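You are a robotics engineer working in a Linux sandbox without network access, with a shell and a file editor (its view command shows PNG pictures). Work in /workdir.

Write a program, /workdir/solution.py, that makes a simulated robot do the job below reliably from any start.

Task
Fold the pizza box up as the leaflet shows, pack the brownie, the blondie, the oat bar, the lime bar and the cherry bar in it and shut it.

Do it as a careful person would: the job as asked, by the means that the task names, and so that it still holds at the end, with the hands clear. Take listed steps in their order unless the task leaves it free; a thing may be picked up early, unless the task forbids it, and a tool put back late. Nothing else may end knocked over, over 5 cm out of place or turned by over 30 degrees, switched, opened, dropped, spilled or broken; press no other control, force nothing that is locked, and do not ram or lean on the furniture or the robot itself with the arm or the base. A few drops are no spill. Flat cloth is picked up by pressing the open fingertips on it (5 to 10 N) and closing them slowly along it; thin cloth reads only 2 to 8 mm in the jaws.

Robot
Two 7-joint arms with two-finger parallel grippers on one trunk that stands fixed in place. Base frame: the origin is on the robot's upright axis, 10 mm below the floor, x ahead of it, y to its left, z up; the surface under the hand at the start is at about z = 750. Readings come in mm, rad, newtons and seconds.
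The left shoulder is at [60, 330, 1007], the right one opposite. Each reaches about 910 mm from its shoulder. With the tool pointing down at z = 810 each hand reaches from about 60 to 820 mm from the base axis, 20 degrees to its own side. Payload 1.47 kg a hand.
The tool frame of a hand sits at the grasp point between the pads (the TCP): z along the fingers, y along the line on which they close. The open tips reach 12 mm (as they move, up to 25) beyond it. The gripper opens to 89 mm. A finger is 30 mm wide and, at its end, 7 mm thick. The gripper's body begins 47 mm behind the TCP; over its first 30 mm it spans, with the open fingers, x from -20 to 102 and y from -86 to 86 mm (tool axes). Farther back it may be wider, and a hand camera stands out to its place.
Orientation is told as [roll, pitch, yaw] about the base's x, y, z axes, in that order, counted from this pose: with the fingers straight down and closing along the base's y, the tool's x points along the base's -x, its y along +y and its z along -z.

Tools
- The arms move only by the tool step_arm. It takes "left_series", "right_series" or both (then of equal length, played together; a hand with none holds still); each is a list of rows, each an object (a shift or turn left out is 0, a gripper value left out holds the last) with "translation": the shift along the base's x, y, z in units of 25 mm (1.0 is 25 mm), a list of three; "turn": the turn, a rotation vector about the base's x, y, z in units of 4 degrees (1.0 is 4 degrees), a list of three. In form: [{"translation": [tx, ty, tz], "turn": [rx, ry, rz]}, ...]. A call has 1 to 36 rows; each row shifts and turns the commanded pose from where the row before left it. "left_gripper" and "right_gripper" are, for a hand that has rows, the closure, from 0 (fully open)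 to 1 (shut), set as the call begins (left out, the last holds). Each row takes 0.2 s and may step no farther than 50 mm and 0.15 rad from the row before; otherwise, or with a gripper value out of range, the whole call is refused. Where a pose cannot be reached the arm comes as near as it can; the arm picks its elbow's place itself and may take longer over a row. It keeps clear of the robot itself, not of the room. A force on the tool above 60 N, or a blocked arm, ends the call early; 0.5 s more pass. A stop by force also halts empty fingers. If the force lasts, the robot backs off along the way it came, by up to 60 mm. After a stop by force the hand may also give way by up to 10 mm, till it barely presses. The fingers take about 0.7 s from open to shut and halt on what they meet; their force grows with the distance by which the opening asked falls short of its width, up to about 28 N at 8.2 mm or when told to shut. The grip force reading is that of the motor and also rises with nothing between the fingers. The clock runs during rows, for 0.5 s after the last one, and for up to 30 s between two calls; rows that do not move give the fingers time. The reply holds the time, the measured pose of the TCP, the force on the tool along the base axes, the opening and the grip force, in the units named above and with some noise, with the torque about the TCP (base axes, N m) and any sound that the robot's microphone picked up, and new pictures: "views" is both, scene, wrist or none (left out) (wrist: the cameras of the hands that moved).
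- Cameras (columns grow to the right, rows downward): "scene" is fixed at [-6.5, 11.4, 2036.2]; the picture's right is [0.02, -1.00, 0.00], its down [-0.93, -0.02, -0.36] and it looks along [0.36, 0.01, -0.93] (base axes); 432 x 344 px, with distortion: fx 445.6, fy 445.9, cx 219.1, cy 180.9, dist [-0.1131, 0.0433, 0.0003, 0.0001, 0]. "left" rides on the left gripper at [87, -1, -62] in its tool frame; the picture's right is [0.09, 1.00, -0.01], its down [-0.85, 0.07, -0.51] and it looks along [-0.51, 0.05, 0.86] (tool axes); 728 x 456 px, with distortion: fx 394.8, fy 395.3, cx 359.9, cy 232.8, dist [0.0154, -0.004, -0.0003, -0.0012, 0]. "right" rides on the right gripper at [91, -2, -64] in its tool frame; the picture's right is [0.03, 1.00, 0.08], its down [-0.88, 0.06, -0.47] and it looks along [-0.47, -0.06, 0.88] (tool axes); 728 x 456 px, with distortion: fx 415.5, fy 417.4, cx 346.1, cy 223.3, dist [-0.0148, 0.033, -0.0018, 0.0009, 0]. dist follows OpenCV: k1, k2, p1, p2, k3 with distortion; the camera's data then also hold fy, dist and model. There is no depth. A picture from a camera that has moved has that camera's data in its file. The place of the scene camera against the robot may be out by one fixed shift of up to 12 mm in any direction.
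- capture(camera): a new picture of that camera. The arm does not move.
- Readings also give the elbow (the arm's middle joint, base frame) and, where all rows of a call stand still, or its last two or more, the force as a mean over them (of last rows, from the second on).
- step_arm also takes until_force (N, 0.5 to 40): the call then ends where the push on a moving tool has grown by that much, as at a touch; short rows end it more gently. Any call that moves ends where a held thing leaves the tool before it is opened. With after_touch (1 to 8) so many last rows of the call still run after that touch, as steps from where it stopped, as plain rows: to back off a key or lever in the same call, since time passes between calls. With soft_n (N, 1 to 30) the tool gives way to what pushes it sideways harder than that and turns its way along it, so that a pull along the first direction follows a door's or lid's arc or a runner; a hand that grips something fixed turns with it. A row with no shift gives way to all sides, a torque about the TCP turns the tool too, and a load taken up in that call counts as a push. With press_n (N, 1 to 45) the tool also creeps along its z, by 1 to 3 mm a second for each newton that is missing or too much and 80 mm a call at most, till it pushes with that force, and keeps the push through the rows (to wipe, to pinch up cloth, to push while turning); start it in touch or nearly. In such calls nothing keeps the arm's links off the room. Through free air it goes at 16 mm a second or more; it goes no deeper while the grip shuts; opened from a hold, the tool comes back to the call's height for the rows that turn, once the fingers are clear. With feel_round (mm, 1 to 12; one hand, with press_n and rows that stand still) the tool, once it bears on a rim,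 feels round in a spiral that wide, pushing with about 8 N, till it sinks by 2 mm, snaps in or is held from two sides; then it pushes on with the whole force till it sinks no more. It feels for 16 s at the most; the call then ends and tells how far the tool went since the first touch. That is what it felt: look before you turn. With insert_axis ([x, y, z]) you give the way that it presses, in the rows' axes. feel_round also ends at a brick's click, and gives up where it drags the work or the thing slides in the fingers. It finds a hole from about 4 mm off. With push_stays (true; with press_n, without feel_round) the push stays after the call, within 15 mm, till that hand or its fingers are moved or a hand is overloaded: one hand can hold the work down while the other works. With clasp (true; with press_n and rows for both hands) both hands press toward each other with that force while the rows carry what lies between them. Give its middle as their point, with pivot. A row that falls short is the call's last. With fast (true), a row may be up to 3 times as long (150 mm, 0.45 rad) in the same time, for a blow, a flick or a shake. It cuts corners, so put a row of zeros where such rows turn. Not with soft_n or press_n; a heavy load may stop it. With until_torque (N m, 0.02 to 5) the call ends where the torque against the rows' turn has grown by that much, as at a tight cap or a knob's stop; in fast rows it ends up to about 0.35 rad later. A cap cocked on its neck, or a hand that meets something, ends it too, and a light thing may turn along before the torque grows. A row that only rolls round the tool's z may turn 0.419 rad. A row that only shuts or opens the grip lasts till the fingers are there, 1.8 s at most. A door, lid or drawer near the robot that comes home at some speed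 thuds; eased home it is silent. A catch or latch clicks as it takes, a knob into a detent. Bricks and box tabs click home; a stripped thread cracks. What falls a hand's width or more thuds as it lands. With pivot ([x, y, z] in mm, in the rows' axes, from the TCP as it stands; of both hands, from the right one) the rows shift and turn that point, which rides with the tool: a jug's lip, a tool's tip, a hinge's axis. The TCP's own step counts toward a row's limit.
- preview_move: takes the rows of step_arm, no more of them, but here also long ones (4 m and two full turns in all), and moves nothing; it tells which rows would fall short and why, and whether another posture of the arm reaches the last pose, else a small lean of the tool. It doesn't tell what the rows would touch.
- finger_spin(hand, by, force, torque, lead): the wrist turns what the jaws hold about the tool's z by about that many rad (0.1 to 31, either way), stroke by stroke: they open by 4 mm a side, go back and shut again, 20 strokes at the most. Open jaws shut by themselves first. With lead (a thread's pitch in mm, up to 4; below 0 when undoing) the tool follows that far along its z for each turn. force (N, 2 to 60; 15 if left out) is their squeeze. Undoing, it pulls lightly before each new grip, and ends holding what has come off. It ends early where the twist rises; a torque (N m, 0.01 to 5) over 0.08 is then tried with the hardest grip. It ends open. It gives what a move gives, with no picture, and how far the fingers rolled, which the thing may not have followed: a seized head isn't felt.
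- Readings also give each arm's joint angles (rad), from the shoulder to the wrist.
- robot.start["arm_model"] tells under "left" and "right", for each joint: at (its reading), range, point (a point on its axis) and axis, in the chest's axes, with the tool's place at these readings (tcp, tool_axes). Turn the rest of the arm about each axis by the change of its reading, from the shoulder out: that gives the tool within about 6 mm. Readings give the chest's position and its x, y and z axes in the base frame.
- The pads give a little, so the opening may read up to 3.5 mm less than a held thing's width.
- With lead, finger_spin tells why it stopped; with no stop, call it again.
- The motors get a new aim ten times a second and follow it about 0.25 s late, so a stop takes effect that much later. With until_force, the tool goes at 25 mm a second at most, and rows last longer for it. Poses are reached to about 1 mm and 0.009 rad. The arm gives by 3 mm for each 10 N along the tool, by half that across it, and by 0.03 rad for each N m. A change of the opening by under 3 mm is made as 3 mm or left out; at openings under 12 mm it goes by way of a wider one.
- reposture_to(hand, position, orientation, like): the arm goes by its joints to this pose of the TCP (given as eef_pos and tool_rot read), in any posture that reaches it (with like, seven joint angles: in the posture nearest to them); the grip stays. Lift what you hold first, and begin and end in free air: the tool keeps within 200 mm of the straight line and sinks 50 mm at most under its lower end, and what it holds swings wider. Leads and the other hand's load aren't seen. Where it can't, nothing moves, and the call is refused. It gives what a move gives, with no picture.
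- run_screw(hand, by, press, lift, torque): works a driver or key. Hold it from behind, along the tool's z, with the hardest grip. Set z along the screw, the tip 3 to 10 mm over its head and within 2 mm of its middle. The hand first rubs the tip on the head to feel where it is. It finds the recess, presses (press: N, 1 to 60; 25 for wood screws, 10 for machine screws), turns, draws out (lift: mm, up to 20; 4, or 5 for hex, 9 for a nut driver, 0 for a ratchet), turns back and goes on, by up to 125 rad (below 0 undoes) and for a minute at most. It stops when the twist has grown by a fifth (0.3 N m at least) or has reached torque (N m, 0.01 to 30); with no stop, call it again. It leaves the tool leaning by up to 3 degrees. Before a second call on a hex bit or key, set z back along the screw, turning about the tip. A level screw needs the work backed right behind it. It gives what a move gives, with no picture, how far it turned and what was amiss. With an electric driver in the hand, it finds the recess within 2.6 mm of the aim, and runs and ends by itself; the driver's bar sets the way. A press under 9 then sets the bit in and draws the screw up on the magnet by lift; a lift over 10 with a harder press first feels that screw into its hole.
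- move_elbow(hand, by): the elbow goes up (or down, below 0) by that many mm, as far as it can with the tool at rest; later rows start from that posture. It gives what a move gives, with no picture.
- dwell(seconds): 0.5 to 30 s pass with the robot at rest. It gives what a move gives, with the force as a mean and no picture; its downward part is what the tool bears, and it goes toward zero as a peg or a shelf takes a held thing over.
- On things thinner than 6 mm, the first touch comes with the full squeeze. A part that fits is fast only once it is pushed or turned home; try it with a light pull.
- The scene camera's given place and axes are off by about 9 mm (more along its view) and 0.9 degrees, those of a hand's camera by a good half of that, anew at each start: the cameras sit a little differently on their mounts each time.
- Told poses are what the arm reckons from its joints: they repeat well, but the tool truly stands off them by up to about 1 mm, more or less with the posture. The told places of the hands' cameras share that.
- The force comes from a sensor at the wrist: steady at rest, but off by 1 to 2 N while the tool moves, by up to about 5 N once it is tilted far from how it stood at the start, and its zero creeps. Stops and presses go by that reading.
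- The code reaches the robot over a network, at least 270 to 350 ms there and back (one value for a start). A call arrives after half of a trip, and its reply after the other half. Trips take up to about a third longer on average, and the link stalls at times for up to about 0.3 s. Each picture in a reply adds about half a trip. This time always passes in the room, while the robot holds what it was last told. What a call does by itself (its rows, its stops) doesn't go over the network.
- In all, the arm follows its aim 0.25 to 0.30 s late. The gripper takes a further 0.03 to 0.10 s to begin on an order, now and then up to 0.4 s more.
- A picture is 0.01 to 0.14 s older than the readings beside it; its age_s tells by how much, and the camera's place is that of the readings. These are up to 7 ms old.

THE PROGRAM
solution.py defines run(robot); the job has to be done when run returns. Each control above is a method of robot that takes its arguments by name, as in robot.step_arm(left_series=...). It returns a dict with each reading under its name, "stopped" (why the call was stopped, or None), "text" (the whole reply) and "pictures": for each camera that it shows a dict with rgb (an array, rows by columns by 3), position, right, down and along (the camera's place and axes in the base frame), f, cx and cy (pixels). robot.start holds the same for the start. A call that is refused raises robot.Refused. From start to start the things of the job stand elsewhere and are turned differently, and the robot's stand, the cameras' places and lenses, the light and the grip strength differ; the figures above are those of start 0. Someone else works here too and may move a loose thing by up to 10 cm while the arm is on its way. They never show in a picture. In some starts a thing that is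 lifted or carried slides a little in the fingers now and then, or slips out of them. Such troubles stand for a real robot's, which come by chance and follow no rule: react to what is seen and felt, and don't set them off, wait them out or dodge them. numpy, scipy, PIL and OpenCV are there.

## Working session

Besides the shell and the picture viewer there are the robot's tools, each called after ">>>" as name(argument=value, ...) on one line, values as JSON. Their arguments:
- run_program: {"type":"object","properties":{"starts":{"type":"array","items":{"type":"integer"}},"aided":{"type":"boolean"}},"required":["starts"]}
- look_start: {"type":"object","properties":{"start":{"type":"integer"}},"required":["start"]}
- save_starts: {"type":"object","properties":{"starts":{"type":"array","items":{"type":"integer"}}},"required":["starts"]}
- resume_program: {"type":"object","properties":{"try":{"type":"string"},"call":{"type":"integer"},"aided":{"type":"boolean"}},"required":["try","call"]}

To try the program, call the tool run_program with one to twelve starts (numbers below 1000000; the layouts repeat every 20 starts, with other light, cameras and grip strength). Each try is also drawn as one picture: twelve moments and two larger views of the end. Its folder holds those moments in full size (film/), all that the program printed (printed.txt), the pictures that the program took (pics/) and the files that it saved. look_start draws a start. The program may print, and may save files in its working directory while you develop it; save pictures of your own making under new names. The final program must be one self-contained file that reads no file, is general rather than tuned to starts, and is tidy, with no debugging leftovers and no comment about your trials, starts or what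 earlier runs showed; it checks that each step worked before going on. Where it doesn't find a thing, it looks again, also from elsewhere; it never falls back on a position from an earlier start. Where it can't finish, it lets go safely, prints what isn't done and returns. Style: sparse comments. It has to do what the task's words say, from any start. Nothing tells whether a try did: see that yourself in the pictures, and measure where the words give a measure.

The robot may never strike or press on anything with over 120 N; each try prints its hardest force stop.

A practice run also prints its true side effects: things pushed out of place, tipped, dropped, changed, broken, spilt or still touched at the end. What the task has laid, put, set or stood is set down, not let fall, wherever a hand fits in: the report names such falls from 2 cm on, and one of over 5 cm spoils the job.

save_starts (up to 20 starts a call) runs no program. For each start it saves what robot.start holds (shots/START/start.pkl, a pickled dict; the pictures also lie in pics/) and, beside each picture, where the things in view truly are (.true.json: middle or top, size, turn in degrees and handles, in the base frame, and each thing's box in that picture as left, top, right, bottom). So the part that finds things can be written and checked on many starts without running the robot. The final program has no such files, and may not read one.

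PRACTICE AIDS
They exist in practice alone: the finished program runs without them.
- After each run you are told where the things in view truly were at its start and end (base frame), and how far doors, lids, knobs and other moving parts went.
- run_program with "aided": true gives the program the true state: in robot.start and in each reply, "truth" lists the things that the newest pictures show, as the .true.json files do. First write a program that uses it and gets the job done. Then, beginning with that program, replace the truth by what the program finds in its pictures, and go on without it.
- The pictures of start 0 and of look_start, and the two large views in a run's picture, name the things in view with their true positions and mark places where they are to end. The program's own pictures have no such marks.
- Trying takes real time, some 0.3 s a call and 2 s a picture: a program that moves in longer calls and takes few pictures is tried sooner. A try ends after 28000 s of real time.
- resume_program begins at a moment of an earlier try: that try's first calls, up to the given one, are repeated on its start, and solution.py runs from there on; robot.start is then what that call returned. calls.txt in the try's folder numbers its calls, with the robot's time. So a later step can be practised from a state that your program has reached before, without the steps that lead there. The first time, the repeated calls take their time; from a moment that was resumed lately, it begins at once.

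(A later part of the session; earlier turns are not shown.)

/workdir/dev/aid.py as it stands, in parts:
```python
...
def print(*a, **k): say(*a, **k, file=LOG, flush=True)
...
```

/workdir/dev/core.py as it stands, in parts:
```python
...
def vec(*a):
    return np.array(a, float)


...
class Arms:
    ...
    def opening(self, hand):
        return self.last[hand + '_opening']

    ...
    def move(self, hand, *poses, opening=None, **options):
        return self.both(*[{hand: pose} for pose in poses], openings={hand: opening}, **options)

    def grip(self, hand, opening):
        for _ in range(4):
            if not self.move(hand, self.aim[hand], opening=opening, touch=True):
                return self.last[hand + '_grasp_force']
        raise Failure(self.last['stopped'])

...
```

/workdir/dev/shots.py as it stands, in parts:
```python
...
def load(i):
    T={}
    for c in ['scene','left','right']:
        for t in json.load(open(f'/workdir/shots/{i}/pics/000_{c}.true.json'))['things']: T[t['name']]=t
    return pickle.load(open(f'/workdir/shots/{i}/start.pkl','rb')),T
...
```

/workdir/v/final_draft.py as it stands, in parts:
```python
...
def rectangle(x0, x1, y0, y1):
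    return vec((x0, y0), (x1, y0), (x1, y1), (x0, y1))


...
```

>>> run_program(starts=[11,2,130,128,5,131,132,122], aided=true)

```text
start 11: the program ran to its end; ended at 607 s after 346 calls; force stops 0; side effects: brownie broken; picture: runs/151_start11/film.png
truly, at the start (base frame, mm): pizza box middle [351.0, -15.0, 740.0], turned -5.0 degrees; brownie middle [575.0, 11.0, 763.0], turned -156.0 degrees; pizza box inside top [351.0, -13.0, 742.0], turned -5.0 degrees; blondie middle [595.0, 83.0, 763.0], turned -14.0 degrees; oat bar middle [615.0, 151.0, 762.0], turned 73.0 degrees; lime bar middle [541.0, -174.0, 762.0], turned -5.0 degrees; cherry bar middle [573.0, -89.0, 762.0], turned -163.0 degrees; pizza box right front ear middle [451.0, -141.0, 740.0], turned to -0.0 degrees (shut 90.0, open 0.0); pizza box inner wall middle [337.0, -184.0, 740.0], turned to 0.0 degrees (shut 90.0, open 0.0); pizza box wall top middle [339.0, -157.0, 740.0], turned to -0.0 degrees (shut 90.0, open 0.0); pizza box front wall middle [341.0, -130.0, 740.0], turned to -0.0 degrees (shut 90.0, open 0.0); pizza box right side middle [461.0, -24.0, 740.0], turned to 0.0 degrees (shut 90.0, open 0.0); pizza box right lid wing middle [471.0, 206.0, 740.0], turned to 0.0 degrees (shut 90.0, open 0.0); pizza box lid middle [370.0, 211.0, 740.0], turned to 0.0 degrees (shut 90.0, open 0.0); pizza box right back ear middle [471.0, 91.0, 740.0], turned to 0.0 degrees (shut 90.0, open 0.0); pizza box back wall middle [361.0, 101.0, 740.0], turned to -0.0 degrees (shut 90.0, open 0.0)
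truly, at the end (base frame, mm): pizza box middle [351.0, -15.0, 740.0], turned -5.0 degrees; brownie middle [577.0, 5.0, 763.0], turned -156.0 degrees; pizza box inside top [351.0, -13.0, 742.0], turned -5.0 degrees; blondie middle [594.0, 83.0, 763.0], turned -14.0 degrees; oat bar middle [615.0, 151.0, 762.0], turned 74.0 degrees; lime bar middle [543.0, -174.0, 762.0], turned -4.0 degrees; cherry bar middle [576.0, -88.0, 762.0], turned -164.0 degrees; pizza box right lid wing middle [471.0, 206.0, 740.0], turned to 0.0 degrees (shut 90.0, open 0.0); pizza box lid middle [370.0, 211.0, 740.0], turned to 0.0 degrees (shut 90.0, open 0.0); pizza box right front ear middle [451.0, -141.0, 740.0], turned to 0.0 degrees (shut 90.0, open 0.0); pizza box inner wall middle [337.0, -184.0, 740.0], turned to 0.0 degrees (shut 90.0, open 0.0); pizza box wall top middle [339.0, -157.0, 740.0], turned to 0.0 degrees (shut 90.0, open 0.0); pizza box lid flap middle [379.0, 316.0, 740.0], turned to 0.0 degrees (shut 90.0, open 0.0); pizza box front wall middle [341.0, -130.0, 740.0], turned to 0.0 degrees (shut 90.0, open 0.0); pizza box right back ear middle [471.0, 91.0, 740.0], turned to 0.0 degrees (shut 90.0, open 0.0); pizza box back wall middle [361.0, 101.0, 740.0], turned to -0.0 degrees (shut 90.0, open 0.0)
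truly, parts that move: pizza box right front ear turns from 90 (shut) to 0 (open) degrees: -0 at the start, -0 to -0 on the way, 0 at the end; pizza box inner wall turns from 90 (shut) to 0 (open) degrees: 0 at the start, 0 to 0 on the way, 0 at the end; pizza box wall top turns from 90 (shut) to 0 (open) degrees: -0 at the start, -0 to -0 on the way, 0 at the end; pizza box front wall turns from 90 (shut) to 0 (open) degrees: -0 at the start, -0 to -0 on the way, 0 at the end; pizza box right side turns from 90 (shut) to 0 (open) degrees: 0 at the start, 0 to 0 on the way, 0 at the end; pizza box right lid wing turns from 90 (shut) to 0 (open) degrees: 0 at the start, 0 to 0 on the way, 0 at the end; pizza box lid turns from 90 (shut) to 0 (open) degrees: 0 at the start, 0 to 0 on the way, 0 at the end; pizza box right back ear turns from 90 (shut) to 0 (open) degrees: 0 at the start, 0 to 0 on the way, 0 at the end

start 2: the program ran to its end; ended at 569 s after 348 calls; force stops 0; side effects: none; picture: runs/151_start2/film.png
truly, at the start (base frame, mm): pizza box middle [469.0, -78.0, 736.0], turned 33.0 degrees; brownie middle [740.0, -176.0, 758.0], turned -33.0 degrees; pizza box inside top [468.0, -76.0, 738.0], turned 33.0 degrees; blondie middle [679.0, 179.0, 758.0], turned 122.0 degrees; oat bar middle [708.0, 3.0, 758.0], turned 78.0 degrees; lime bar middle [697.0, 80.0, 757.0], turned -48.0 degrees; cherry bar middle [718.0, -89.0, 757.0], turned 27.0 degrees; pizza box right lid wing middle [426.0, 169.0, 736.0], turned to 0.0 degrees (shut 90.0, open 0.0); pizza box right back ear middle [497.0, 79.0, 736.0], turned to 0.0 degrees (shut 90.0, open 0.0); pizza box left front ear middle [441.0, -237.0, 736.0], turned to -0.0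 degrees (shut 90.0, open 0.0); pizza box left side middle [376.0, -139.0, 736.0], turned to 0.0 degrees (shut 90.0, open 0.0); pizza box front wall middle [532.0, -174.0, 736.0], turned to -0.0 degrees (shut 90.0, open 0.0); pizza box lid middle [344.0, 111.0, 736.0], turned to 0.0 degrees (shut 90.0, open 0.0); pizza box wall top middle [548.0, -197.0, 736.0], turned to -0.0 degrees (shut 90.0, open 0.0); pizza box inner wall middle [562.0, -220.0, 736.0], turned to -0.0 degrees (shut 90.0, open 0.0); pizza box lid flap middle [285.0, 199.0, 736.0], turned to 0.0 degrees (shut 90.0, open 0.0)
truly, at the end (base frame, mm): pizza box middle [469.0, -78.0, 737.0], turned 33.0 degrees; brownie middle [741.0, -172.0, 758.0], turned -33.0 degrees; pizza box inside top [468.0, -76.0, 738.0], turned 33.0 degrees; blondie middle [679.0, 179.0, 758.0], turned 122.0 degrees; oat bar middle [708.0, 5.0, 758.0], turned 77.0 degrees; lime bar middle [697.0, 78.0, 757.0], turned -47.0 degrees; cherry bar middle [719.0, -88.0, 757.0], turned 27.0 degrees; pizza box left front ear middle [441.0, -237.0, 737.0], turned to 0.0 degrees (shut 90.0, open 0.0); pizza box right lid wing middle [426.0, 169.0, 737.0], turned to 0.0 degrees (shut 90.0, open 0.0); pizza box left side middle [376.0, -139.0, 737.0], turned to -0.0 degrees (shut 90.0, open 0.0); pizza box front wall middle [532.0, -174.0, 737.0], turned to 0.0 degrees (shut 90.0, open 0.0); pizza box wall top middle [548.0, -197.0, 737.0], turned to 0.0 degrees (shut 90.0, open 0.0); pizza box lid middle [344.0, 111.0, 736.0], turned to 0.0 degrees (shut 90.0, open 0.0); pizza box inner wall middle [562.0, -220.0, 736.0], turned to 0.0 degrees (shut 90.0, open 0.0); pizza box lid flap middle [285.0, 199.0, 737.0], turned to 0.0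 degrees (shut 90.0, open 0.0); pizza box right back ear middle [497.0, 79.0, 737.0], turned to 0.0 degrees (shut 90.0, open 0.0)
truly, parts that move: pizza box right lid wing turns from 90 (shut) to 0 (open) degrees: 0 at the start, 0 to 0 on the way, 0 at the end; pizza box right back ear turns from 90 (shut) to 0 (open) degrees: 0 at the start, 0 to 0 on the way, 0 at the end; pizza box left front ear turns from 90 (shut) to 0 (open) degrees: -0 at the start, -0 to -0 on the way, 0 at the end; pizza box left side turns from 90 (shut) to 0 (open) degrees: 0 at the start, 0 to 0 on the way, -0 at the end; pizza box front wall turns from 90 (shut) to 0 (open) degrees: -0 at the start, -0 to -0 on the way, 0 at the end; pizza box lid turns from 90 (shut) to 0 (open) degrees: 0 at the start, 0 to 0 on the way, 0 at the end; pizza box wall top turns from 90 (shut) to 0 (open) degrees: -0 at the start, -0 to -0 on the way, 0 at the end; pizza box inner wall turns from 90 (shut) to 0 (open) degrees: -0 at the start, -0 to -0 on the way, 0 at the end

start 130: the program ran to its end; ended at 595 s after 352 calls; force stops 0; side effects: none; picture: runs/151_start130/film.png
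truly, at the start (base frame, mm): pizza box middle [452.0, 169.0, 745.0], turned -22.0 degrees; brownie middle [708.0, -21.0, 766.0], turned 16.0 degrees; pizza box inside top [452.0, 171.0, 747.0], turned -22.0 degrees; blondie middle [700.0, -113.0, 767.0], turned 23.0 degrees; oat bar middle [707.0, 160.0, 767.0], turned 1.0 degrees; lime bar middle [691.0, -182.0, 767.0], turned -70.0 degrees; cherry bar middle [689.0, 66.0, 767.0], turned -95.0 degrees; juicer base middle [601.0, -645.0, 801.0], turned -90.0 degrees; drip dish middle [412.0, -579.0, 752.0], turned -35.0 degrees; juice beaker middle [453.0, -803.0, 777.0], turned -88.0 degrees; pizza box left side middle [349.0, 210.0, 745.0], turned to 0.0 degrees (shut 90.0, open 0.0); pizza box left front ear middle [306.0, 101.0, 745.0], turned to -0.0 degrees (shut 90.0, open 0.0); pizza box front wall middle [409.0, 62.0, 745.0], turned to -0.0 degrees (shut 90.0, open 0.0); pizza box wall top middle [399.0, 36.0, 745.0], turned to -0.0 degrees (shut 90.0, open 0.0); spindle block middle [612.0, -811.0, 758.0], turned -61.0 degrees; pizza box inner wall middle [389.0, 11.0, 745.0], turned to 0.0 degrees (shut 90.0, open 0.0)
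truly, at the end (base frame, mm): pizza box middle [452.0, 169.0, 745.0], turned -22.0 degrees; brownie middle [715.0, -20.0, 766.0], turned 16.0 degrees; pizza box inside top [453.0, 171.0, 747.0], turned -22.0 degrees; blondie middle [699.0, -113.0, 767.0], turned 23.0 degrees; oat bar middle [706.0, 160.0, 767.0], turned 1.0 degrees; lime bar middle [690.0, -183.0, 767.0], turned -70.0 degrees; cherry bar middle [688.0, 65.0, 767.0], turned -96.0 degrees; pizza box left side middle [350.0, 211.0, 745.0], turned to 0.0 degrees (shut 90.0, open 0.0); pizza box back wall middle [495.0, 277.0, 745.0], turned to -0.0 degrees (shut 90.0, open 0.0); pizza box left back ear middle [393.0, 318.0, 745.0], turned to 0.0 degrees (shut 90.0, open 0.0); pizza box right side middle [555.0, 128.0, 745.0], turned to 0.0 degrees (shut 90.0, open 0.0); pizza box front wall middle [409.0, 62.0, 745.0], turned to 0.0 degrees (shut 90.0, open 0.0); pizza box left front ear middle [306.0, 102.0, 745.0], turned to 0.0 degrees (shut 90.0, open 0.0); pizza box right back ear middle [598.0, 235.0, 745.0], turned to 0.0 degrees (shut 90.0, open 0.0); pizza box wall top middle [399.0, 37.0, 745.0], turned to -0.0 degrees (shut 90.0, open 0.0); pulp strainer middle [502.0, -400.0, 757.0], turned -63.0 degrees
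truly, parts that move: pizza box left side turns from 90 (shut) to 0 (open) degrees: 0 at the start, 0 to 0 on the way, 0 at the end; pizza box left front ear turns from 90 (shut) to 0 (open) degrees: -0 at the start, -0 to -0 on the way, 0 at the end; pizza box front wall turns from 90 (shut) to 0 (open) degrees: -0 at the start, -0 to -0 on the way, 0 at the end; pizza box wall top turns from 90 (shut) to 0 (open) degrees: -0 at the start, -0 to -0 on the way, -0 at the end; pizza box inner wall turns from 90 (shut) to 0 (open) degrees: 0 at the start, 0 to 0 on the way, -0 at the end; pizza box left back ear turns from 90 (shut) to 0 (open) degrees: 0 at the start, 0 to 0 on the way, 0 at the end; pizza box back wall turns from 90 (shut) to 0 (open) degrees: -0 at the start, -0 to -0 on the way, -0 at the end; pizza box right side turns from 90 (shut) to 0 (open) degrees: 0 at the start, 0 to 0 on the way, 0 at the end

start 128: the program ran to its end; ended at 557 s after 352 calls; force stops 0; side effects: none; picture: runs/151_start128/film.png
truly, at the start (base frame, mm): pizza box middle [389.0, 18.0, 747.0], turned 9.0 degrees; brownie middle [636.0, 197.0, 770.0], turned -163.0 degrees; pizza box inside top [389.0, 20.0, 748.0], turned 9.0 degrees; blondie middle [626.0, 115.0, 769.0], turned -54.0 degrees; oat bar middle [604.0, 22.0, 769.0], turned -64.0 degrees; lime bar middle [595.0, -48.0, 769.0], turned 94.0 degrees; cherry bar middle [575.0, -156.0, 769.0], turned 154.0 degrees; pizza box right front ear middle [517.0, -80.0, 747.0], turned to -0.0 degrees (shut 90.0, open 0.0); pizza box right back ear middle [480.0, 149.0, 747.0], turned to 0.0 degrees (shut 90.0, open 0.0); pizza box back wall middle [371.0, 133.0, 747.0], turned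 to -0.0 degrees (shut 90.0, open 0.0); pizza box inner wall middle [416.0, -150.0, 747.0], turned to 0.0 degrees (shut 90.0, open 0.0); box leaflet middle [783.0, -23.0, 878.0], turned -94.0 degrees; pizza box right lid wing middle [453.0, 261.0, 747.0], turned to 0.0 degrees (shut 90.0, open 0.0); pizza box lid middle [354.0, 242.0, 747.0], turned to 0.0 degrees (shut 90.0, open 0.0); pizza box wall top middle [411.0, -123.0, 747.0], turned to -0.0 degrees (shut 90.0, open 0.0); pizza box right side middle [498.0, 36.0, 747.0], turned to 0.0 degrees (shut 90.0, open 0.0)
truly, at the end (base frame, mm): pizza box middle [389.0, 19.0, 747.0], turned 9.0 degrees; brownie middle [636.0, 196.0, 770.0], turned -163.0 degrees; pizza box inside top [389.0, 20.0, 748.0], turned 9.0 degrees; blondie middle [625.0, 114.0, 769.0], turned -54.0 degrees; oat bar middle [605.0, 22.0, 769.0], turned -64.0 degrees; lime bar middle [595.0, -49.0, 769.0], turned 94.0 degrees; cherry bar middle [575.0, -156.0, 769.0], turned 154.0 degrees; pizza box right lid wing middle [453.0, 261.0, 747.0], turned to 0.0 degrees (shut 90.0, open 0.0); pizza box inner wall middle [416.0, -150.0, 747.0], turned to 0.0 degrees (shut 90.0, open 0.0); pizza box right back ear middle [480.0, 149.0, 747.0], turned to 0.0 degrees (shut 90.0, open 0.0); pizza box lid middle [354.0, 242.0, 747.0], turned to 0.0 degrees (shut 90.0, open 0.0); pizza box wall top middle [411.0, -123.0, 747.0], turned to 0.0 degrees (shut 90.0, open 0.0); pizza box back wall middle [371.0, 133.0, 747.0], turned to -0.0 degrees (shut 90.0, open 0.0); pizza box front wall middle [407.0, -96.0, 747.0], turned to 0.0 degrees (shut 90.0, open 0.0); pizza box right front ear middle [517.0, -80.0, 747.0], turned to 0.0 degrees (shut 90.0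, open 0.0); pizza box left front ear middle [298.0, -115.0, 747.0], turned to 0.0 degrees (shut 90.0, open 0.0)
truly, parts that move: pizza box right front ear turns from 90 (shut) to 0 (open) degrees: -0 at the start, -0 to -0 on the way, 0 at the end; pizza box right back ear turns from 90 (shut) to 0 (open) degrees: 0 at the start, 0 to 0 on the way, 0 at the end; pizza box back wall turns from 90 (shut) to 0 (open) degrees: -0 at the start, -0 to -0 on the way, -0 at the end; pizza box inner wall turns from 90 (shut) to 0 (open) degrees: 0 at the start, 0 to 0 on the way, 0 at the end; pizza box right lid wing turns from 90 (shut) to 0 (open) degrees: 0 at the start, 0 to 0 on the way, 0 at the end; pizza box lid turns from 90 (shut) to 0 (open) degrees: 0 at the start, 0 to 0 on the way, 0 at the end; pizza box wall top turns from 90 (shut) to 0 (open) degrees: -0 at the start, -0 to -0 on the way, 0 at the end; pizza box right side turns from 90 (shut) to 0 (open) degrees: 0 at the start, 0 to 0 on the way, -0 at the end

start 5: the program ran to its end; ended at 549 s after 325 calls; force stops 0; side effects: brownie broken; cherry bar broken; picture: runs/151_start5/film.png
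truly, at the start (base frame, mm): pizza box middle [408.0, -58.0, 739.0], turned 2.0 degrees; brownie middle [610.0, 66.0, 762.0], turned 61.0 degrees; pizza box inside top [408.0, -56.0, 741.0], turned 2.0 degrees; blondie middle [625.0, 136.0, 761.0], turned -109.0 degrees; oat bar middle [617.0, -12.0, 762.0], turned 44.0 degrees; lime bar middle [610.0, -92.0, 761.0], turned -44.0 degrees; cherry bar middle [609.0, -167.0, 761.0], turned 113.0 degrees; pizza box right front ear middle [522.0, -172.0, 739.0], turned to -0.0 degrees (shut 90.0, open 0.0); pizza box inner wall middle [413.0, -228.0, 739.0], turned to 0.0 degrees (shut 90.0, open 0.0); pizza box lid middle [402.0, 169.0, 739.0], turned to 0.0 degrees (shut 90.0, open 0.0); pizza box wall top middle [412.0, -201.0, 739.0], turned to -0.0 degrees (shut 90.0, open 0.0); pizza box right lid wing middle [503.0, 174.0, 739.0], turned to 0.0 degrees (shut 90.0, open 0.0); pizza box front wall middle [411.0, -173.0, 739.0], turned to -0.0 degrees (shut 90.0, open 0.0); pizza box back wall middle [405.0, 58.0, 739.0], turned to -0.0 degrees (shut 90.0, open 0.0); pizza box lid flap middle [399.0, 274.0, 739.0], turned to 0.0 degrees (shut 90.0, open 0.0); pizza box right back ear middle [515.0, 61.0, 739.0], turned to 0.0 degrees (shut 90.0, open 0.0)
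truly, at the end (base frame, mm): pizza box middle [409.0, -57.0, 739.0], turned 2.0 degrees; brownie middle [612.0, 65.0, 762.0], turned 62.0 degrees; pizza box inside top [409.0, -56.0, 741.0], turned 2.0 degrees; blondie middle [626.0, 136.0, 761.0], turned -109.0 degrees; oat bar middle [619.0, -11.0, 762.0], turned 44.0 degrees; lime bar middle [611.0, -92.0, 761.0], turned -45.0 degrees; cherry bar middle [608.0, -167.0, 761.0], turned 113.0 degrees; pizza box wall top middle [413.0, -201.0, 739.0], turned to -0.0 degrees (shut 90.0, open 0.0); pizza box inner wall middle [413.0, -227.0, 739.0], turned to -0.0 degrees (shut 90.0, open 0.0); pizza box front wall middle [412.0, -173.0, 739.0], turned to 0.0 degrees (shut 90.0, open 0.0); pizza box lid middle [403.0, 169.0, 739.0], turned to 0.0 degrees (shut 90.0, open 0.0); pizza box lid flap middle [400.0, 275.0, 739.0], turned to 0.0 degrees (shut 90.0, open 0.0); pizza box right lid wing middle [503.0, 175.0, 739.0], turned to 0.0 degrees (shut 90.0, open 0.0); pizza box right front ear middle [523.0, -172.0, 739.0], turned to 0.0 degrees (shut 90.0, open 0.0); pizza box left front ear middle [302.0, -178.0, 739.0], turned to 0.0 degrees (shut 90.0, open 0.0); pizza box left lid wing middle [302.0, 169.0, 739.0], turned to 0.0 degrees (shut 90.0, open 0.0)
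truly, parts that move: pizza box right front ear turns from 90 (shut) to 0 (open) degrees: -0 at the start, -0 to -0 on the way, 0 at the end; pizza box inner wall turns from 90 (shut) to 0 (open) degrees: 0 at the start, 0 to 0 on the way, -0 at the end; pizza box lid turns from 90 (shut) to 0 (open) degrees: 0 at the start, 0 to 0 on the way, 0 at the end; pizza box wall top turns from 90 (shut) to 0 (open) degrees: -0 at the start, -0 to -0 on the way, -0 at the end; pizza box right lid wing turns from 90 (shut) to 0 (open) degrees: 0 at the start, 0 to 0 on the way, 0 at the end; pizza box front wall turns from 90 (shut) to 0 (open) degrees: -0 at the start, -0 to -0 on the way, 0 at the end; pizza box back wall turns from 90 (shut) to 0 (open) degrees: -0 at the start, -0 to -0 on the way, -0 at the end; pizza box lid flap turns from 90 (shut) to 0 (open) degrees: 0 at the start, 0 to 0 on the way, 0 at the end

start 131: the program ran to its end; ended at 510 s after 296 calls; force stops 0; side effects: brownie broken; picture: runs/151_start131/film.png
truly, at the start (base frame, mm): pizza box middle [351.0, -15.0, 740.0], turned -5.0 degrees; brownie middle [575.0, 11.0, 763.0], turned -156.0 degrees; pizza box inside top [351.0, -13.0, 742.0], turned -5.0 degrees; blondie middle [595.0, 83.0, 763.0], turned -14.0 degrees; oat bar middle [615.0, 151.0, 762.0], turned 73.0 degrees; lime bar middle [541.0, -174.0, 762.0], turned -5.0 degrees; cherry bar middle [573.0, -89.0, 762.0], turned -163.0 degrees; pizza box right front ear middle [451.0, -141.0, 740.0], turned to -0.0 degrees (shut 90.0, open 0.0); pizza box inner wall middle [337.0, -184.0, 740.0], turned to 0.0 degrees (shut 90.0, open 0.0); pizza box wall top middle [339.0, -157.0, 740.0],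 turned to -0.0 degrees (shut 90.0, open 0.0); pizza box front wall middle [341.0, -130.0, 740.0], turned to -0.0 degrees (shut 90.0, open 0.0); pizza box lid middle [370.0, 211.0, 740.0], turned to 0.0 degrees (shut 90.0, open 0.0); pizza box right lid wing middle [471.0, 206.0, 740.0], turned to 0.0 degrees (shut 90.0, open 0.0); pizza box right side middle [461.0, -24.0, 740.0], turned to 0.0 degrees (shut 90.0, open 0.0); pizza box lid flap middle [379.0, 316.0, 740.0], turned to 0.0 degrees (shut 90.0, open 0.0); pizza box back wall middle [361.0, 101.0, 740.0], turned to -0.0 degrees (shut 90.0, open 0.0)
truly, at the end (base frame, mm): pizza box middle [351.0, -15.0, 740.0], turned -5.0 degrees; brownie middle [576.0, 9.0, 763.0], turned -155.0 degrees; pizza box inside top [351.0, -13.0, 742.0], turned -5.0 degrees; blondie middle [595.0, 82.0, 763.0], turned -14.0 degrees; oat bar middle [614.0, 151.0, 762.0], turned 74.0 degrees; lime bar middle [560.0, -151.0, 762.0], turned -4.0 degrees; cherry bar middle [574.0, -89.0, 762.0], turned -163.0 degrees; pizza box right lid wing middle [471.0, 206.0, 740.0], turned to 0.0 degrees (shut 90.0, open 0.0); pizza box lid middle [370.0, 211.0, 740.0], turned to 0.0 degrees (shut 90.0, open 0.0); pizza box right front ear middle [451.0, -141.0, 740.0], turned to 0.0 degrees (shut 90.0, open 0.0); pizza box inner wall middle [337.0, -184.0, 740.0], turned to 0.0 degrees (shut 90.0, open 0.0); pizza box wall top middle [339.0, -157.0, 740.0], turned to 0.0 degrees (shut 90.0, open 0.0); pizza box lid flap middle [379.0, 316.0, 740.0], turned to 0.0 degrees (shut 90.0, open 0.0); pizza box front wall middle [341.0, -130.0, 740.0], turned to 0.0 degrees (shut 90.0, open 0.0); pizza box right back ear middle [471.0, 91.0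, 740.0], turned to 0.0 degrees (shut 90.0, open 0.0); pizza box back wall middle [361.0, 101.0, 740.0], turned to -0.0 degrees (shut 90.0, open 0.0)
truly, parts that move: pizza box right front ear turns from 90 (shut) to 0 (open) degrees: -0 at the start, -0 to -0 on the way, 0 at the end; pizza box inner wall turns from 90 (shut) to 0 (open) degrees: 0 at the start, 0 to 0 on the way, 0 at the end; pizza box wall top turns from 90 (shut) to 0 (open) degrees: -0 at the start, -0 to -0 on the way, 0 at the end; pizza box front wall turns from 90 (shut) to 0 (open) degrees: -0 at the start, -0 to -0 on the way, 0 at the end; pizza box lid turns from 90 (shut) to 0 (open) degrees: 0 at the start, 0 to 0 on the way, 0 at the end; pizza box right lid wing turns from 90 (shut) to 0 (open) degrees: 0 at the start, 0 to 0 on the way, 0 at the end; pizza box right side turns from 90 (shut) to 0 (open) degrees: 0 at the start, 0 to 0 on the way, 0 at the end; pizza box lid flap turns from 90 (shut) to 0 (open) degrees: 0 at the start, 0 to 0 on the way, 0 at the end
the bar is no longer where it was seen

start 132: the program ran to its end; ended at 583 s after 345 calls; force stops 0; side effects: none; picture: runs/151_start132/film.png
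truly, at the start (base frame, mm): pizza box middle [392.0, -59.0, 735.0], turned 177.0 degrees; brownie middle [580.0, 125.0, 757.0], turned 120.0 degrees; pizza box inside top [391.0, -60.0, 737.0], turned 177.0 degrees; blondie middle [631.0, -26.0, 757.0], turned -138.0 degrees; oat bar middle [608.0, 39.0, 756.0], turned -92.0 degrees; lime bar middle [553.0, 210.0, 757.0], turned 129.0 degrees; cherry bar middle [652.0, -105.0, 757.0], turned -38.0 degrees; pizza box inner wall middle [401.0, 111.0, 735.0], turned to 0.0 degrees (shut 90.0, open 0.0); pizza box wall top middle [399.0, 84.0, 735.0], turned to -0.0 degrees (shut 90.0, open 0.0); pizza box left front ear middle [508.0, 53.0, 735.0], turned to -0.0 degrees (shut 90.0, open 0.0); pizza box front wall middle [398.0, 57.0, 735.0], turned to -0.0 degrees (shut 90.0, open 0.0); marble slab middle [613.0, 40.0, 740.0], turned -74.0 degrees; pizza box back wall middle [385.0, -174.0, 735.0], turned to -0.0 degrees (shut 90.0, open 0.0); pizza box left back ear middle [495.0, -180.0, 735.0], turned to 0.0 degrees (shut 90.0, open 0.0); pizza box right front ear middle [288.0, 65.0, 735.0], turned to -0.0 degrees (shut 90.0, open 0.0); pizza box lid middle [379.0, -285.0, 735.0], turned to 0.0 degrees (shut 90.0, open 0.0)
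truly, at the end (base frame, mm): pizza box middle [392.0, -59.0, 735.0], turned 177.0 degrees; brownie middle [580.0, 122.0, 757.0], turned 120.0 degrees; pizza box inside top [391.0, -60.0, 737.0], turned 177.0 degrees; blondie middle [631.0, -26.0, 757.0], turned -137.0 degrees; oat bar middle [607.0, 38.0, 756.0], turned -91.0 degrees; lime bar middle [555.0, 208.0, 757.0], turned 129.0 degrees; cherry bar middle [652.0, -103.0, 757.0], turned -38.0 degrees; pizza box back wall middle [385.0, -174.0, 735.0], turned to -0.0 degrees (shut 90.0, open 0.0); pizza box left back ear middle [495.0, -180.0, 735.0], turned to 0.0 degrees (shut 90.0, open 0.0); pizza box lid middle [379.0, -285.0, 735.0], turned to 0.0 degrees (shut 90.0, open 0.0); pizza box left lid wing middle [479.0, -293.0, 735.0], turned to 0.0 degrees (shut 90.0, open 0.0); pizza box inner wall middle [401.0, 111.0, 735.0], turned to 0.0 degrees (shut 90.0, open 0.0); pizza box wall top middle [399.0, 84.0, 735.0], turned to 0.0 degrees (shut 90.0, open 0.0); pizza box front wall middle [398.0, 57.0, 735.0], turned to 0.0 degrees (shut 90.0, open 0.0); pizza box right back ear middle [275.0, -168.0, 735.0], turned to 0.0 degrees (shut 90.0, open 0.0); pizza box left side middle [502.0, -65.0, 735.0], turned to -0.0 degrees (shut 90.0, open 0.0)
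truly, parts that move: pizza box inner wall turns from 90 (shut) to 0 (open) degrees: 0 at the start, 0 to 0 on the way, 0 at the end; pizza box wall top turns from 90 (shut) to 0 (open) degrees: -0 at the start, -0 to -0 on the way, 0 at the end; pizza box left front ear turns from 90 (shut) to 0 (open) degrees: -0 at the start, -0 to -0 on the way, 0 at the end; pizza box front wall turns from 90 (shut) to 0 (open) degrees: -0 at the start, -0 to -0 on the way, 0 at the end; pizza box back wall turns from 90 (shut) to 0 (open) degrees: -0 at the start, -0 to -0 on the way, -0 at the end; pizza box left back ear turns from 90 (shut) to 0 (open) degrees: 0 at the start, 0 to 0 on the way, 0 at the end; pizza box right front ear turns from 90 (shut) to 0 (open) degrees: -0 at the start, -0 to -0 on the way, 0 at the end; pizza box lid turns from 90 (shut) to 0 (open) degrees: 0 at the start, 0 to 0 on the way, 0 at the end

start 122: the program ran to its end; ended at 567 s after 342 calls; force stops 0; side effects: none; picture: runs/151_start122/film.png
truly, at the start (base frame, mm): pizza box middle [469.0, -78.0, 736.0], turned 33.0 degrees; brownie middle [740.0, -176.0, 758.0], turned -33.0 degrees; pizza box inside top [468.0, -76.0, 738.0], turned 33.0 degrees; blondie middle [679.0, 179.0, 758.0], turned 122.0 degrees; oat bar middle [708.0, 3.0, 758.0], turned 78.0 degrees; lime bar middle [697.0, 80.0, 757.0], turned -48.0 degrees; cherry bar middle [718.0, -89.0, 757.0], turned 27.0 degrees; pizza box right lid wing middle [426.0, 169.0, 736.0], turned to 0.0 degrees (shut 90.0, open 0.0); pizza box left front ear middle [441.0, -237.0, 736.0], turned to -0.0 degrees (shut 90.0, open 0.0); pizza box lid middle [344.0, 111.0, 736.0], turned to 0.0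 degrees (shut 90.0, open 0.0); pizza box right back ear middle [497.0, 79.0, 736.0], turned to 0.0 degrees (shut 90.0, open 0.0); pizza box left side middle [376.0, -139.0, 736.0], turned to 0.0 degrees (shut 90.0, open 0.0); pizza box back wall middle [405.0, 19.0, 736.0], turned to -0.0 degrees (shut 90.0, open 0.0); pizza box lid flap middle [285.0, 199.0, 736.0], turned to 0.0 degrees (shut 90.0, open 0.0); pizza box front wall middle [532.0, -174.0, 736.0], turned to -0.0 degrees (shut 90.0, open 0.0); pizza box wall top middle [548.0, -197.0, 736.0], turned to -0.0 degrees (shut 90.0, open 0.0)
truly, at the end (base frame, mm): pizza box middle [469.0, -78.0, 737.0], turned 33.0 degrees; brownie middle [743.0, -172.0, 758.0], turned -33.0 degrees; pizza box inside top [468.0, -76.0, 738.0], turned 33.0 degrees; blondie middle [678.0, 178.0, 758.0], turned 122.0 degrees; oat bar middle [707.0, 5.0, 758.0], turned 78.0 degrees; lime bar middle [697.0, 78.0, 757.0], turned -47.0 degrees; cherry bar middle [718.0, -88.0, 757.0], turned 27.0 degrees; pizza box left front ear middle [441.0, -237.0, 737.0], turned to 0.0 degrees (shut 90.0, open 0.0); pizza box right lid wing middle [426.0, 169.0, 737.0], turned to 0.0 degrees (shut 90.0, open 0.0); pizza box left side middle [376.0, -139.0, 737.0], turned to -0.0 degrees (shut 90.0, open 0.0); pizza box front wall middle [532.0, -174.0, 737.0], turned to 0.0 degrees (shut 90.0, open 0.0); pizza box wall top middle [548.0, -197.0, 737.0], turned to 0.0 degrees (shut 90.0, open 0.0); pizza box lid middle [344.0, 111.0, 736.0], turned to 0.0 degrees (shut 90.0, open 0.0); pizza box inner wall middle [562.0, -220.0, 736.0], turned to 0.0 degrees (shut 90.0, open 0.0); pizza box lid flap middle [285.0, 199.0, 737.0], turned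 to 0.0 degrees (shut 90.0, open 0.0); pizza box right back ear middle [497.0, 79.0, 737.0], turned to 0.0 degrees (shut 90.0, open 0.0)
truly, parts that move: pizza box right lid wing turns from 90 (shut) to 0 (open) degrees: 0 at the start, 0 to 0 on the way, 0 at the end; pizza box left front ear turns from 90 (shut) to 0 (open) degrees: -0 at the start, -0 to -0 on the way, 0 at the end; pizza box lid turns from 90 (shut) to 0 (open) degrees: 0 at the start, 0 to 0 on the way, 0 at the end; pizza box right back ear turns from 90 (shut) to 0 (open) degrees: 0 at the start, 0 to 0 on the way, 0 at the end; pizza box left side turns from 90 (shut) to 0 (open) degrees: 0 at the start, 0 to 0 on the way, -0 at the end; pizza box back wall turns from 90 (shut) to 0 (open) degrees: -0 at the start, -0 to -0 on the way, -0 at the end; pizza box lid flap turns from 90 (shut) to 0 (open) degrees: 0 at the start, 0 to 0 on the way, 0 at the end; pizza box front wall turns from 90 (shut) to 0 (open) degrees: -0 at the start, -0 to -0 on the way, 0 at the end
```

```bash
cd /workdir; python3 - <<'EOF'
import pickle,glob,numpy as np,cv2
names=['brownie','cherry bar','lime bar','blondie','oat bar']
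W,H=280,150
fs=sorted(glob.glob('runs/151_*/band.pkl'))
im=np.full((H*len(fs),W*5,3),255,np.uint8)
for r,f in enumerate(fs):
    for n,h,w,est,rows in pickle.load(open(f,'rb')):
        c=names.index(n); R=np.array(rows); x0,y0=c*W,r*H
        top=12 if c<2 else 24
        cv2.rectangle(im,(x0,y0),(x0+W,y0+H),(0,0,0),1)
        for k in range(1,12): cv2.line(im,(x0+k*23,y0+H),(x0+k*23,y0+H-(8 if k%5==0 else 3)),(0,0,0))
        for k in range(4,top,4): cv2.line(im,(x0,y0+H-int(k*H/top)),(x0+W,y0+H-int(k*H/top)),(220,220,220))
        cv2.putText(im,f'{f.split("start")[1][:-9]} {n} {h[0]} {w:.0f} {est-w:+.1f}',(x0+4,y0+14),0,.45,(0,0,0))
        for d,o,a,b in rows:
            cv2.circle(im,(x0+int(d*23),y0+H-int(min(a,top)*H/top)),2,(0,0,255),-1)
            cv2.circle(im,(x0+int(d*23),y0+H-int(o*H/12)),1,(255,0,0),-1)
        odd=[(round(d,1),round(o,1),a,b) for d,o,a,b in rows if a!=b]
        if odd: print(f[14:-9],n,odd)
cv2.imwrite('v/a.png',im)
EOF
```

```text
11 brownie [(np.float64(10.4), 9.1, 8.1, 4.9), (np.float64(9.8), 12.1, 14.3, 1.6), (np.float64(7.7), 7.3, 0.8, 1.4), (np.float64(7.4), 8.7, 14.5, 1.4), (np.float64(6.2), 6.9, 1.3, 0.9)]
11 cherry bar [(np.float64(2.8), 4.9, 15.2, 0.7)]
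11 blondie [(np.float64(1.5), 0.7, 7.4, 2.8)]
122 cherry bar [(np.float64(3.5), 3.0, 8.3, 1.5)]
122 blondie [(np.float64(1.7), 2.9, 22.6, 0.2)]
122 brownie [(np.float64(7.1), -2.4, 0.1, 1.7), (np.float64(5.6), 6.4, 8.5, 1.2), (np.float64(4.1), 5.1, 2.4, 1.4)]
128 cherry bar [(np.float64(2.2), 3.6, 22.4, 2.3), (np.float64(1.9), 3.6, 21.9, 2.3)]
128 blondie [(np.float64(1.9), 3.4, 22.9, 0.9)]
130 lime bar [(np.float64(1.5), 3.0, 21.6, 2.3)]
130 cherry bar [(np.float64(2.6), 2.1, 0.0, 0.2)]
130 brownie [(np.float64(5.9), 5.1, 9.7, 3.3), (np.float64(3.8), 5.7, 18.2, 1.6), (np.float64(3.5), 5.1, 18.9, 1.5), (np.float64(3.2), 1.7, 0.3, 0.8)]
131 brownie [(np.float64(10.1), 9.3, 2.0, 1.6), (np.float64(9.5), 10.5, 3.1, 2.9), (np.float64(5.0), 4.5, 0.0, 0.1)]
131 oat bar [(np.float64(1.7), 2.9, 23.9, 3.2)]
132 brownie [(np.float64(4.4), 7.5, 18.1, 2.1), (np.float64(3.8), 3.8, 8.4, 1.5)]
2 brownie [(np.float64(8.9), 12.7, 15.2, 2.2), (np.float64(8.6), 10.5, 19.6, 3.4), (np.float64(3.5), 3.5, 0.3, 0.4)]
5 brownie [(np.float64(9.2), 8.7, 9.9, 3.1), (np.float64(6.5), 12.1, 10.0, 1.0), (np.float64(6.2), 8.3, 0.1, 0.9)]
5 cherry bar [(np.float64(4.8), 3.5, 11.5, 2.5), (np.float64(4.6), 6.5, 21.2, 1.0), (np.float64(3.7), 3.5, 0.3, 0.1)]
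```

View /workdir/v/a.png

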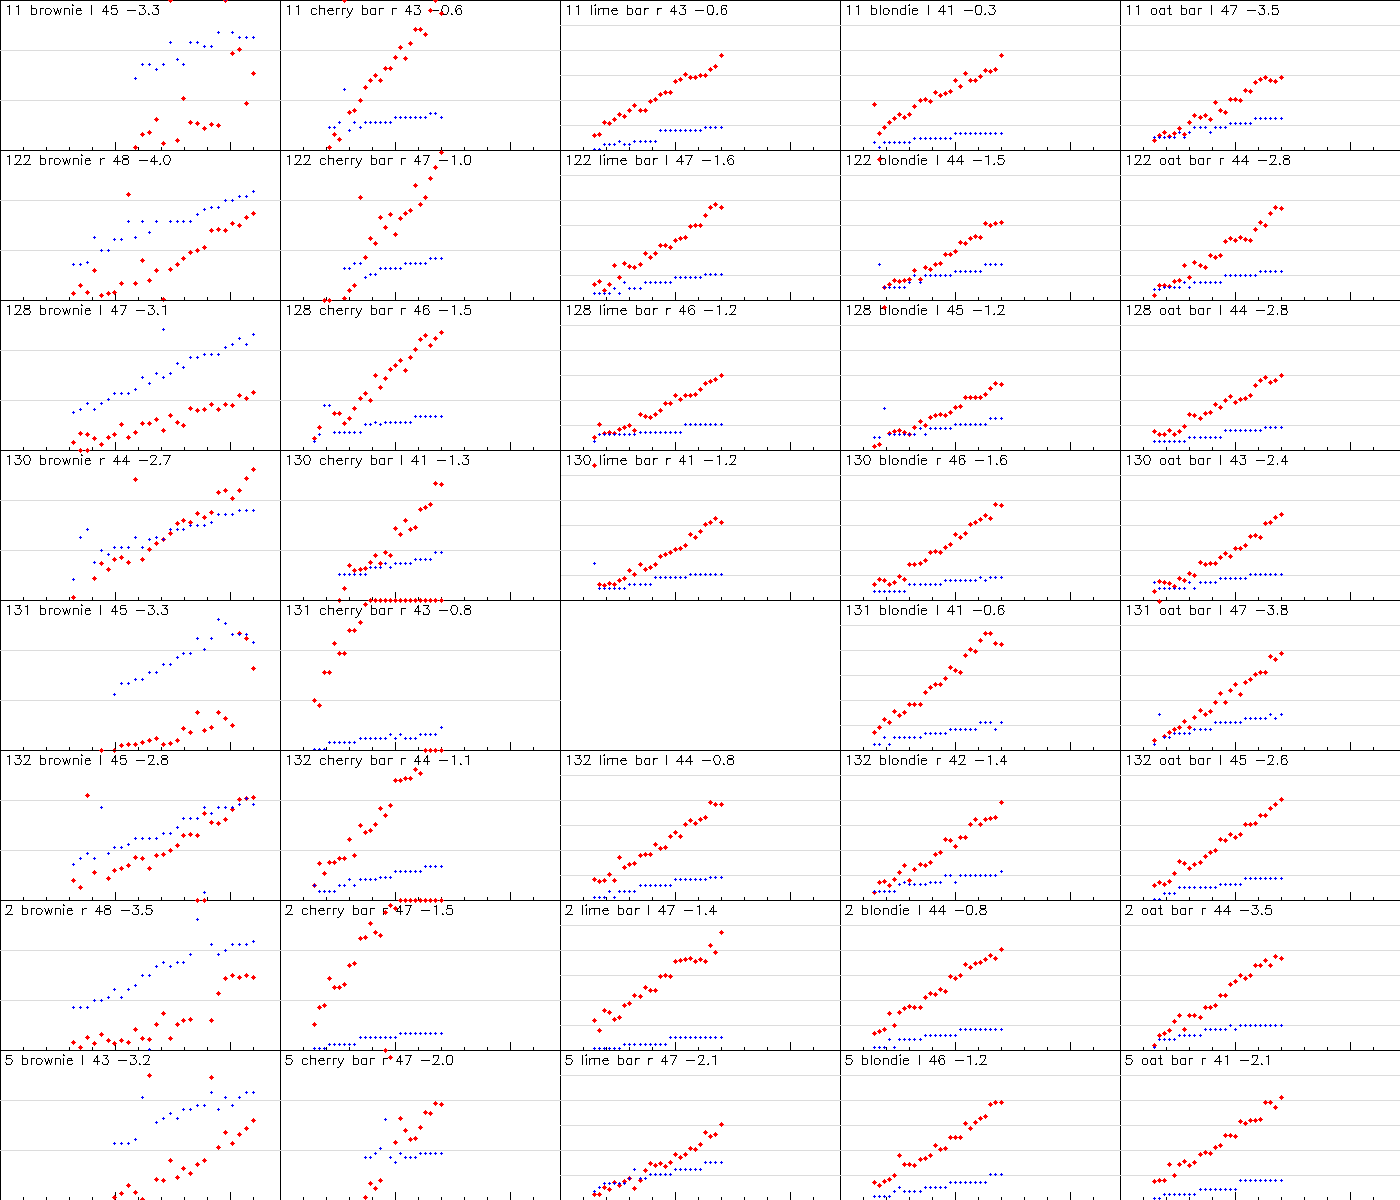

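```bash
cd /workdir
cat dev/core.py > solution.py && cat >> solution.py <<'EOF'


def run(robot):
    a, h, w = Arms(robot), 'left', 47
    home = a.aim[h].copy(); up = vec(0, 0, 18, 0, 0, 0)
    def z():
        t = [x for x in robot.capture(camera='left')['truth'] if x['name'] == 'brownie'][0]
        return t['centre'][2], t['tilt']
    def test(tag, opening):
        f = [a.grip(h, opening) for _ in range(6)]; o = w - a.opening(h)
        stop = a.move(h, home + up, touch=True)
        r = robot.dwell(seconds=8)
        print(tag, round(o, 1), f, 'stop' * stop, z(), r['left_mean force'][2], r['left_grasp_force'])
        a.move(h, home, touch=True); a.grip(h, 58)
    print(a.last['left_grasp_force'], z())
    test('as was', None)
    for d in (2, 3, 4, 5, 6): test(d, w - d)
    print(robot.dwell(seconds=2)['left_mean force'][2])
    a.move(h, a.aim[h] + (0, 0, 80, 0, 0, 0))
EOF
```

```text
(no output)
```

```bash
cd /workdir && tail -20 solution.py && ls -d runs/15* | tr '\n' ' '
```

```text
        self.aim[hand] = pose


def run(robot):
    a, h, w = Arms(robot), 'left', 47
    home = a.aim[h].copy(); up = vec(0, 0, 18, 0, 0, 0)
    def z():
        t = [x for x in robot.capture(camera='left')['truth'] if x['name'] == 'brownie'][0]
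        return t['centre'][2], t['tilt']
    def test(tag, opening):
        f = [a.grip(h, opening) for _ in range(6)]; o = w - a.opening(h)
        stop = a.move(h, home + up, touch=True)
        r = robot.dwell(seconds=8)
        print(tag, round(o, 1), f, 'stop' * stop, z(), r['left_mean force'][2], r['left_grasp_force'])
        a.move(h, home, touch=True); a.grip(h, 58)
    print(a.last['left_grasp_force'], z())
    test('as was', None)
    for d in (2, 3, 4, 5, 6): test(d, w - d)
    print(robot.dwell(seconds=2)['left_mean force'][2])
    a.move(h, a.aim[h] + (0, 0, 80, 0, 0, 0))
runs/150_start130 runs/151_start11 runs/151_start122 runs/151_start128 runs/151_start130 runs/151_start131 runs/151_start132 runs/151_start2 runs/151_start5 
```

>>> resume_program(try="137_start128", call=413, aided=true)

```text
start 128: the program ran to its end; ended at 1010 s after 71 calls; force stops 0; side effects: brownie broken; picture: runs/152_start128/film.png
truly, at the start (base frame, mm): pizza box middle [389.0, 18.0, 747.0], turned 9.0 degrees; brownie middle [636.0, 197.0, 770.0], turned -163.0 degrees; pizza box inside top [389.0, 20.0, 748.0], turned 9.0 degrees; blondie middle [626.0, 115.0, 769.0], turned -54.0 degrees; oat bar middle [604.0, 22.0, 769.0], turned -64.0 degrees; lime bar middle [595.0, -48.0, 769.0], turned 94.0 degrees; cherry bar middle [575.0, -156.0, 769.0], turned 154.0 degrees; pizza box right front ear middle [517.0, -80.0, 747.0], turned to -0.0 degrees (shut 90.0, open 0.0); pizza box right back ear middle [480.0, 149.0, 747.0], turned to 0.0 degrees (shut 90.0, open 0.0); pizza box back wall middle [371.0, 133.0, 747.0], turned to -0.0 degrees (shut 90.0, open 0.0); pizza box inner wall middle [416.0, -150.0, 747.0], turned to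 0.0 degrees (shut 90.0, open 0.0); box leaflet middle [783.0, -23.0, 878.0], turned -94.0 degrees; pizza box right lid wing middle [453.0, 261.0, 747.0], turned to 0.0 degrees (shut 90.0, open 0.0); pizza box lid middle [354.0, 242.0, 747.0], turned to 0.0 degrees (shut 90.0, open 0.0); pizza box wall top middle [411.0, -123.0, 747.0], turned to -0.0 degrees (shut 90.0, open 0.0); pizza box right side middle [498.0, 36.0, 747.0], turned to 0.0 degrees (shut 90.0, open 0.0)
truly, at the end (base frame, mm): pizza box middle [375.0, -46.0, 747.0], turned -3.0 degrees; brownie middle [639.0, 200.0, 768.0], turned -163.0 degrees; pizza box inside top [375.0, -44.0, 748.0], turned -3.0 degrees; blondie middle [626.0, 115.0, 769.0], turned -54.0 degrees; oat bar middle [604.0, 22.0, 769.0], turned -64.0 degrees; lime bar middle [595.0, -48.0, 769.0], turned 94.0 degrees; cherry bar middle [343.0, -37.0, 759.0], turned -3.0 degrees; pizza box right lid wing middle [466.0, 171.0, 794.0], turned to 100.3 degrees (shut 90.0, open 0.0); marble slab middle [609.0, 21.0, 752.0], turned -99.0 degrees; pizza box lid flap middle [393.0, 269.0, 814.0], turned to 51.3 degrees (shut 90.0, open 0.0); box leaflet middle [783.0, -23.0, 878.0], turned -94.0 degrees; pizza box lid middle [388.0, 177.0, 776.0], turned to 4.7 degrees (shut 90.0, open 0.0); pizza box right back ear middle [439.0, 37.0, 770.0], turned to 93.5 degrees (shut 90.0, open 0.0); pizza box back wall middle [382.0, 69.0, 751.0], turned to 9.3 degrees (shut 90.0, open 0.0); pizza box right side middle [461.0, -51.0, 771.0], turned to 91.5 degrees (shut 90.0, open 0.0); pizza box left lid wing middle [309.0, 180.0, 794.0], turned to 100.0 degrees (shut 90.0, open 0.0)
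truly, parts that move: pizza box right front ear turns from 90 (shut) to 0 (open) degrees: -0 at the start, -78.9 to 171.6 on the way, 89.6 at the end; pizza box right back ear turns from 90 (shut) to 0 (open) degrees: 0 at the start, -78.9 to 169.5 on the way, 93.5 at the end; pizza box back wall turns from 90 (shut) to 0 (open) degrees: -0 at the start, -0.2 to 9.3 on the way, 9.3 at the end; pizza box inner wall turns from 90 (shut) to 0 (open) degrees: 0 at the start, 0 to 109.1 on the way, 85 at the end; pizza box right lid wing turns from 90 (shut) to 0 (open) degrees: 0 at the start, 0 to 172 on the way, 100.3 at the end; pizza box lid turns from 90 (shut) to 0 (open) degrees: 0 at the start, 0 to 24.6 on the way, 4.7 at the end; pizza box wall top turns from 90 (shut) to 0 (open) degrees: -0 at the start, -0 to 96.8 on the way, 94.1 at the end; pizza box right side turns from 90 (shut) to 0 (open) degrees: 0 at the start, 0 to 161.5 on the way, 91.5 at the end
0.8 (770.0, 0)
as was 3.3 [1.6, 0.8, 1.3, 0.8, 1.3, 0.6]  (770.0, 0) 0.61 0.2
2 1.8 [0.4, 0.8, 0.7, 0.7, 0.3, 0.7]  (768.0, 0) 0.05 0.0
3 2.3 [1.2, 1.1, 0.9, 0.7, 1.1, 0.5]  (768.0, 0) 0.0 0.1
4 4.1 [0.8, 1.2, 0.9, 0.3, 0.9, 1.3]  (768.0, 0) -0.02 0.0
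5 5.4 [0.0, 0.2, 0.0, 0.2, 0.2, 0.6]  (768.0, 0) 0.06 0.0
6 6.2 [0.1, 0.0, 0.0, 0.1, 0.0, 0.1]  (768.0, 0) 0.02 0.1
0.08
```

```bash
cd /workdir; cat dev/core.py > solution.py && cat >> solution.py <<'EOF'


def run(robot):
    a, h, w = Arms(robot), 'left', 47
    home = a.aim[h].copy(); up = vec(0, 0, 10, 0, 0, 0)
    def z():
        t = [x for x in robot.capture(camera='left')['truth'] if x['name'] == 'brownie'][0]
        return t['centre'][2] - 780
    for d in (7, 6.5, 6, 5.5, 5, 4.5, 4, 3.5, 3, 7):
        a.grip(h, 58)
        f = [a.grip(h, w - d) for _ in range(5)]; o = w - a.opening(h)
        stop = a.move(h, home + up, touch=True); zs = [z()]
        for t in (5, 15):
            r = robot.dwell(seconds=t); zs.append(z())
        print(d, round(o, 1), f, 'stop' * stop, zs, r['left_mean force'][2], r['left_grasp_force'])
        a.move(h, home - (0, 0, zs[-1], 0, 0, 0), touch=True); a.grip(h, 58); a.move(h, home)
    a.move(h, a.aim[h] + (0, 0, 80, 0, 0, 0))
EOF
```

```text
(no output)
```

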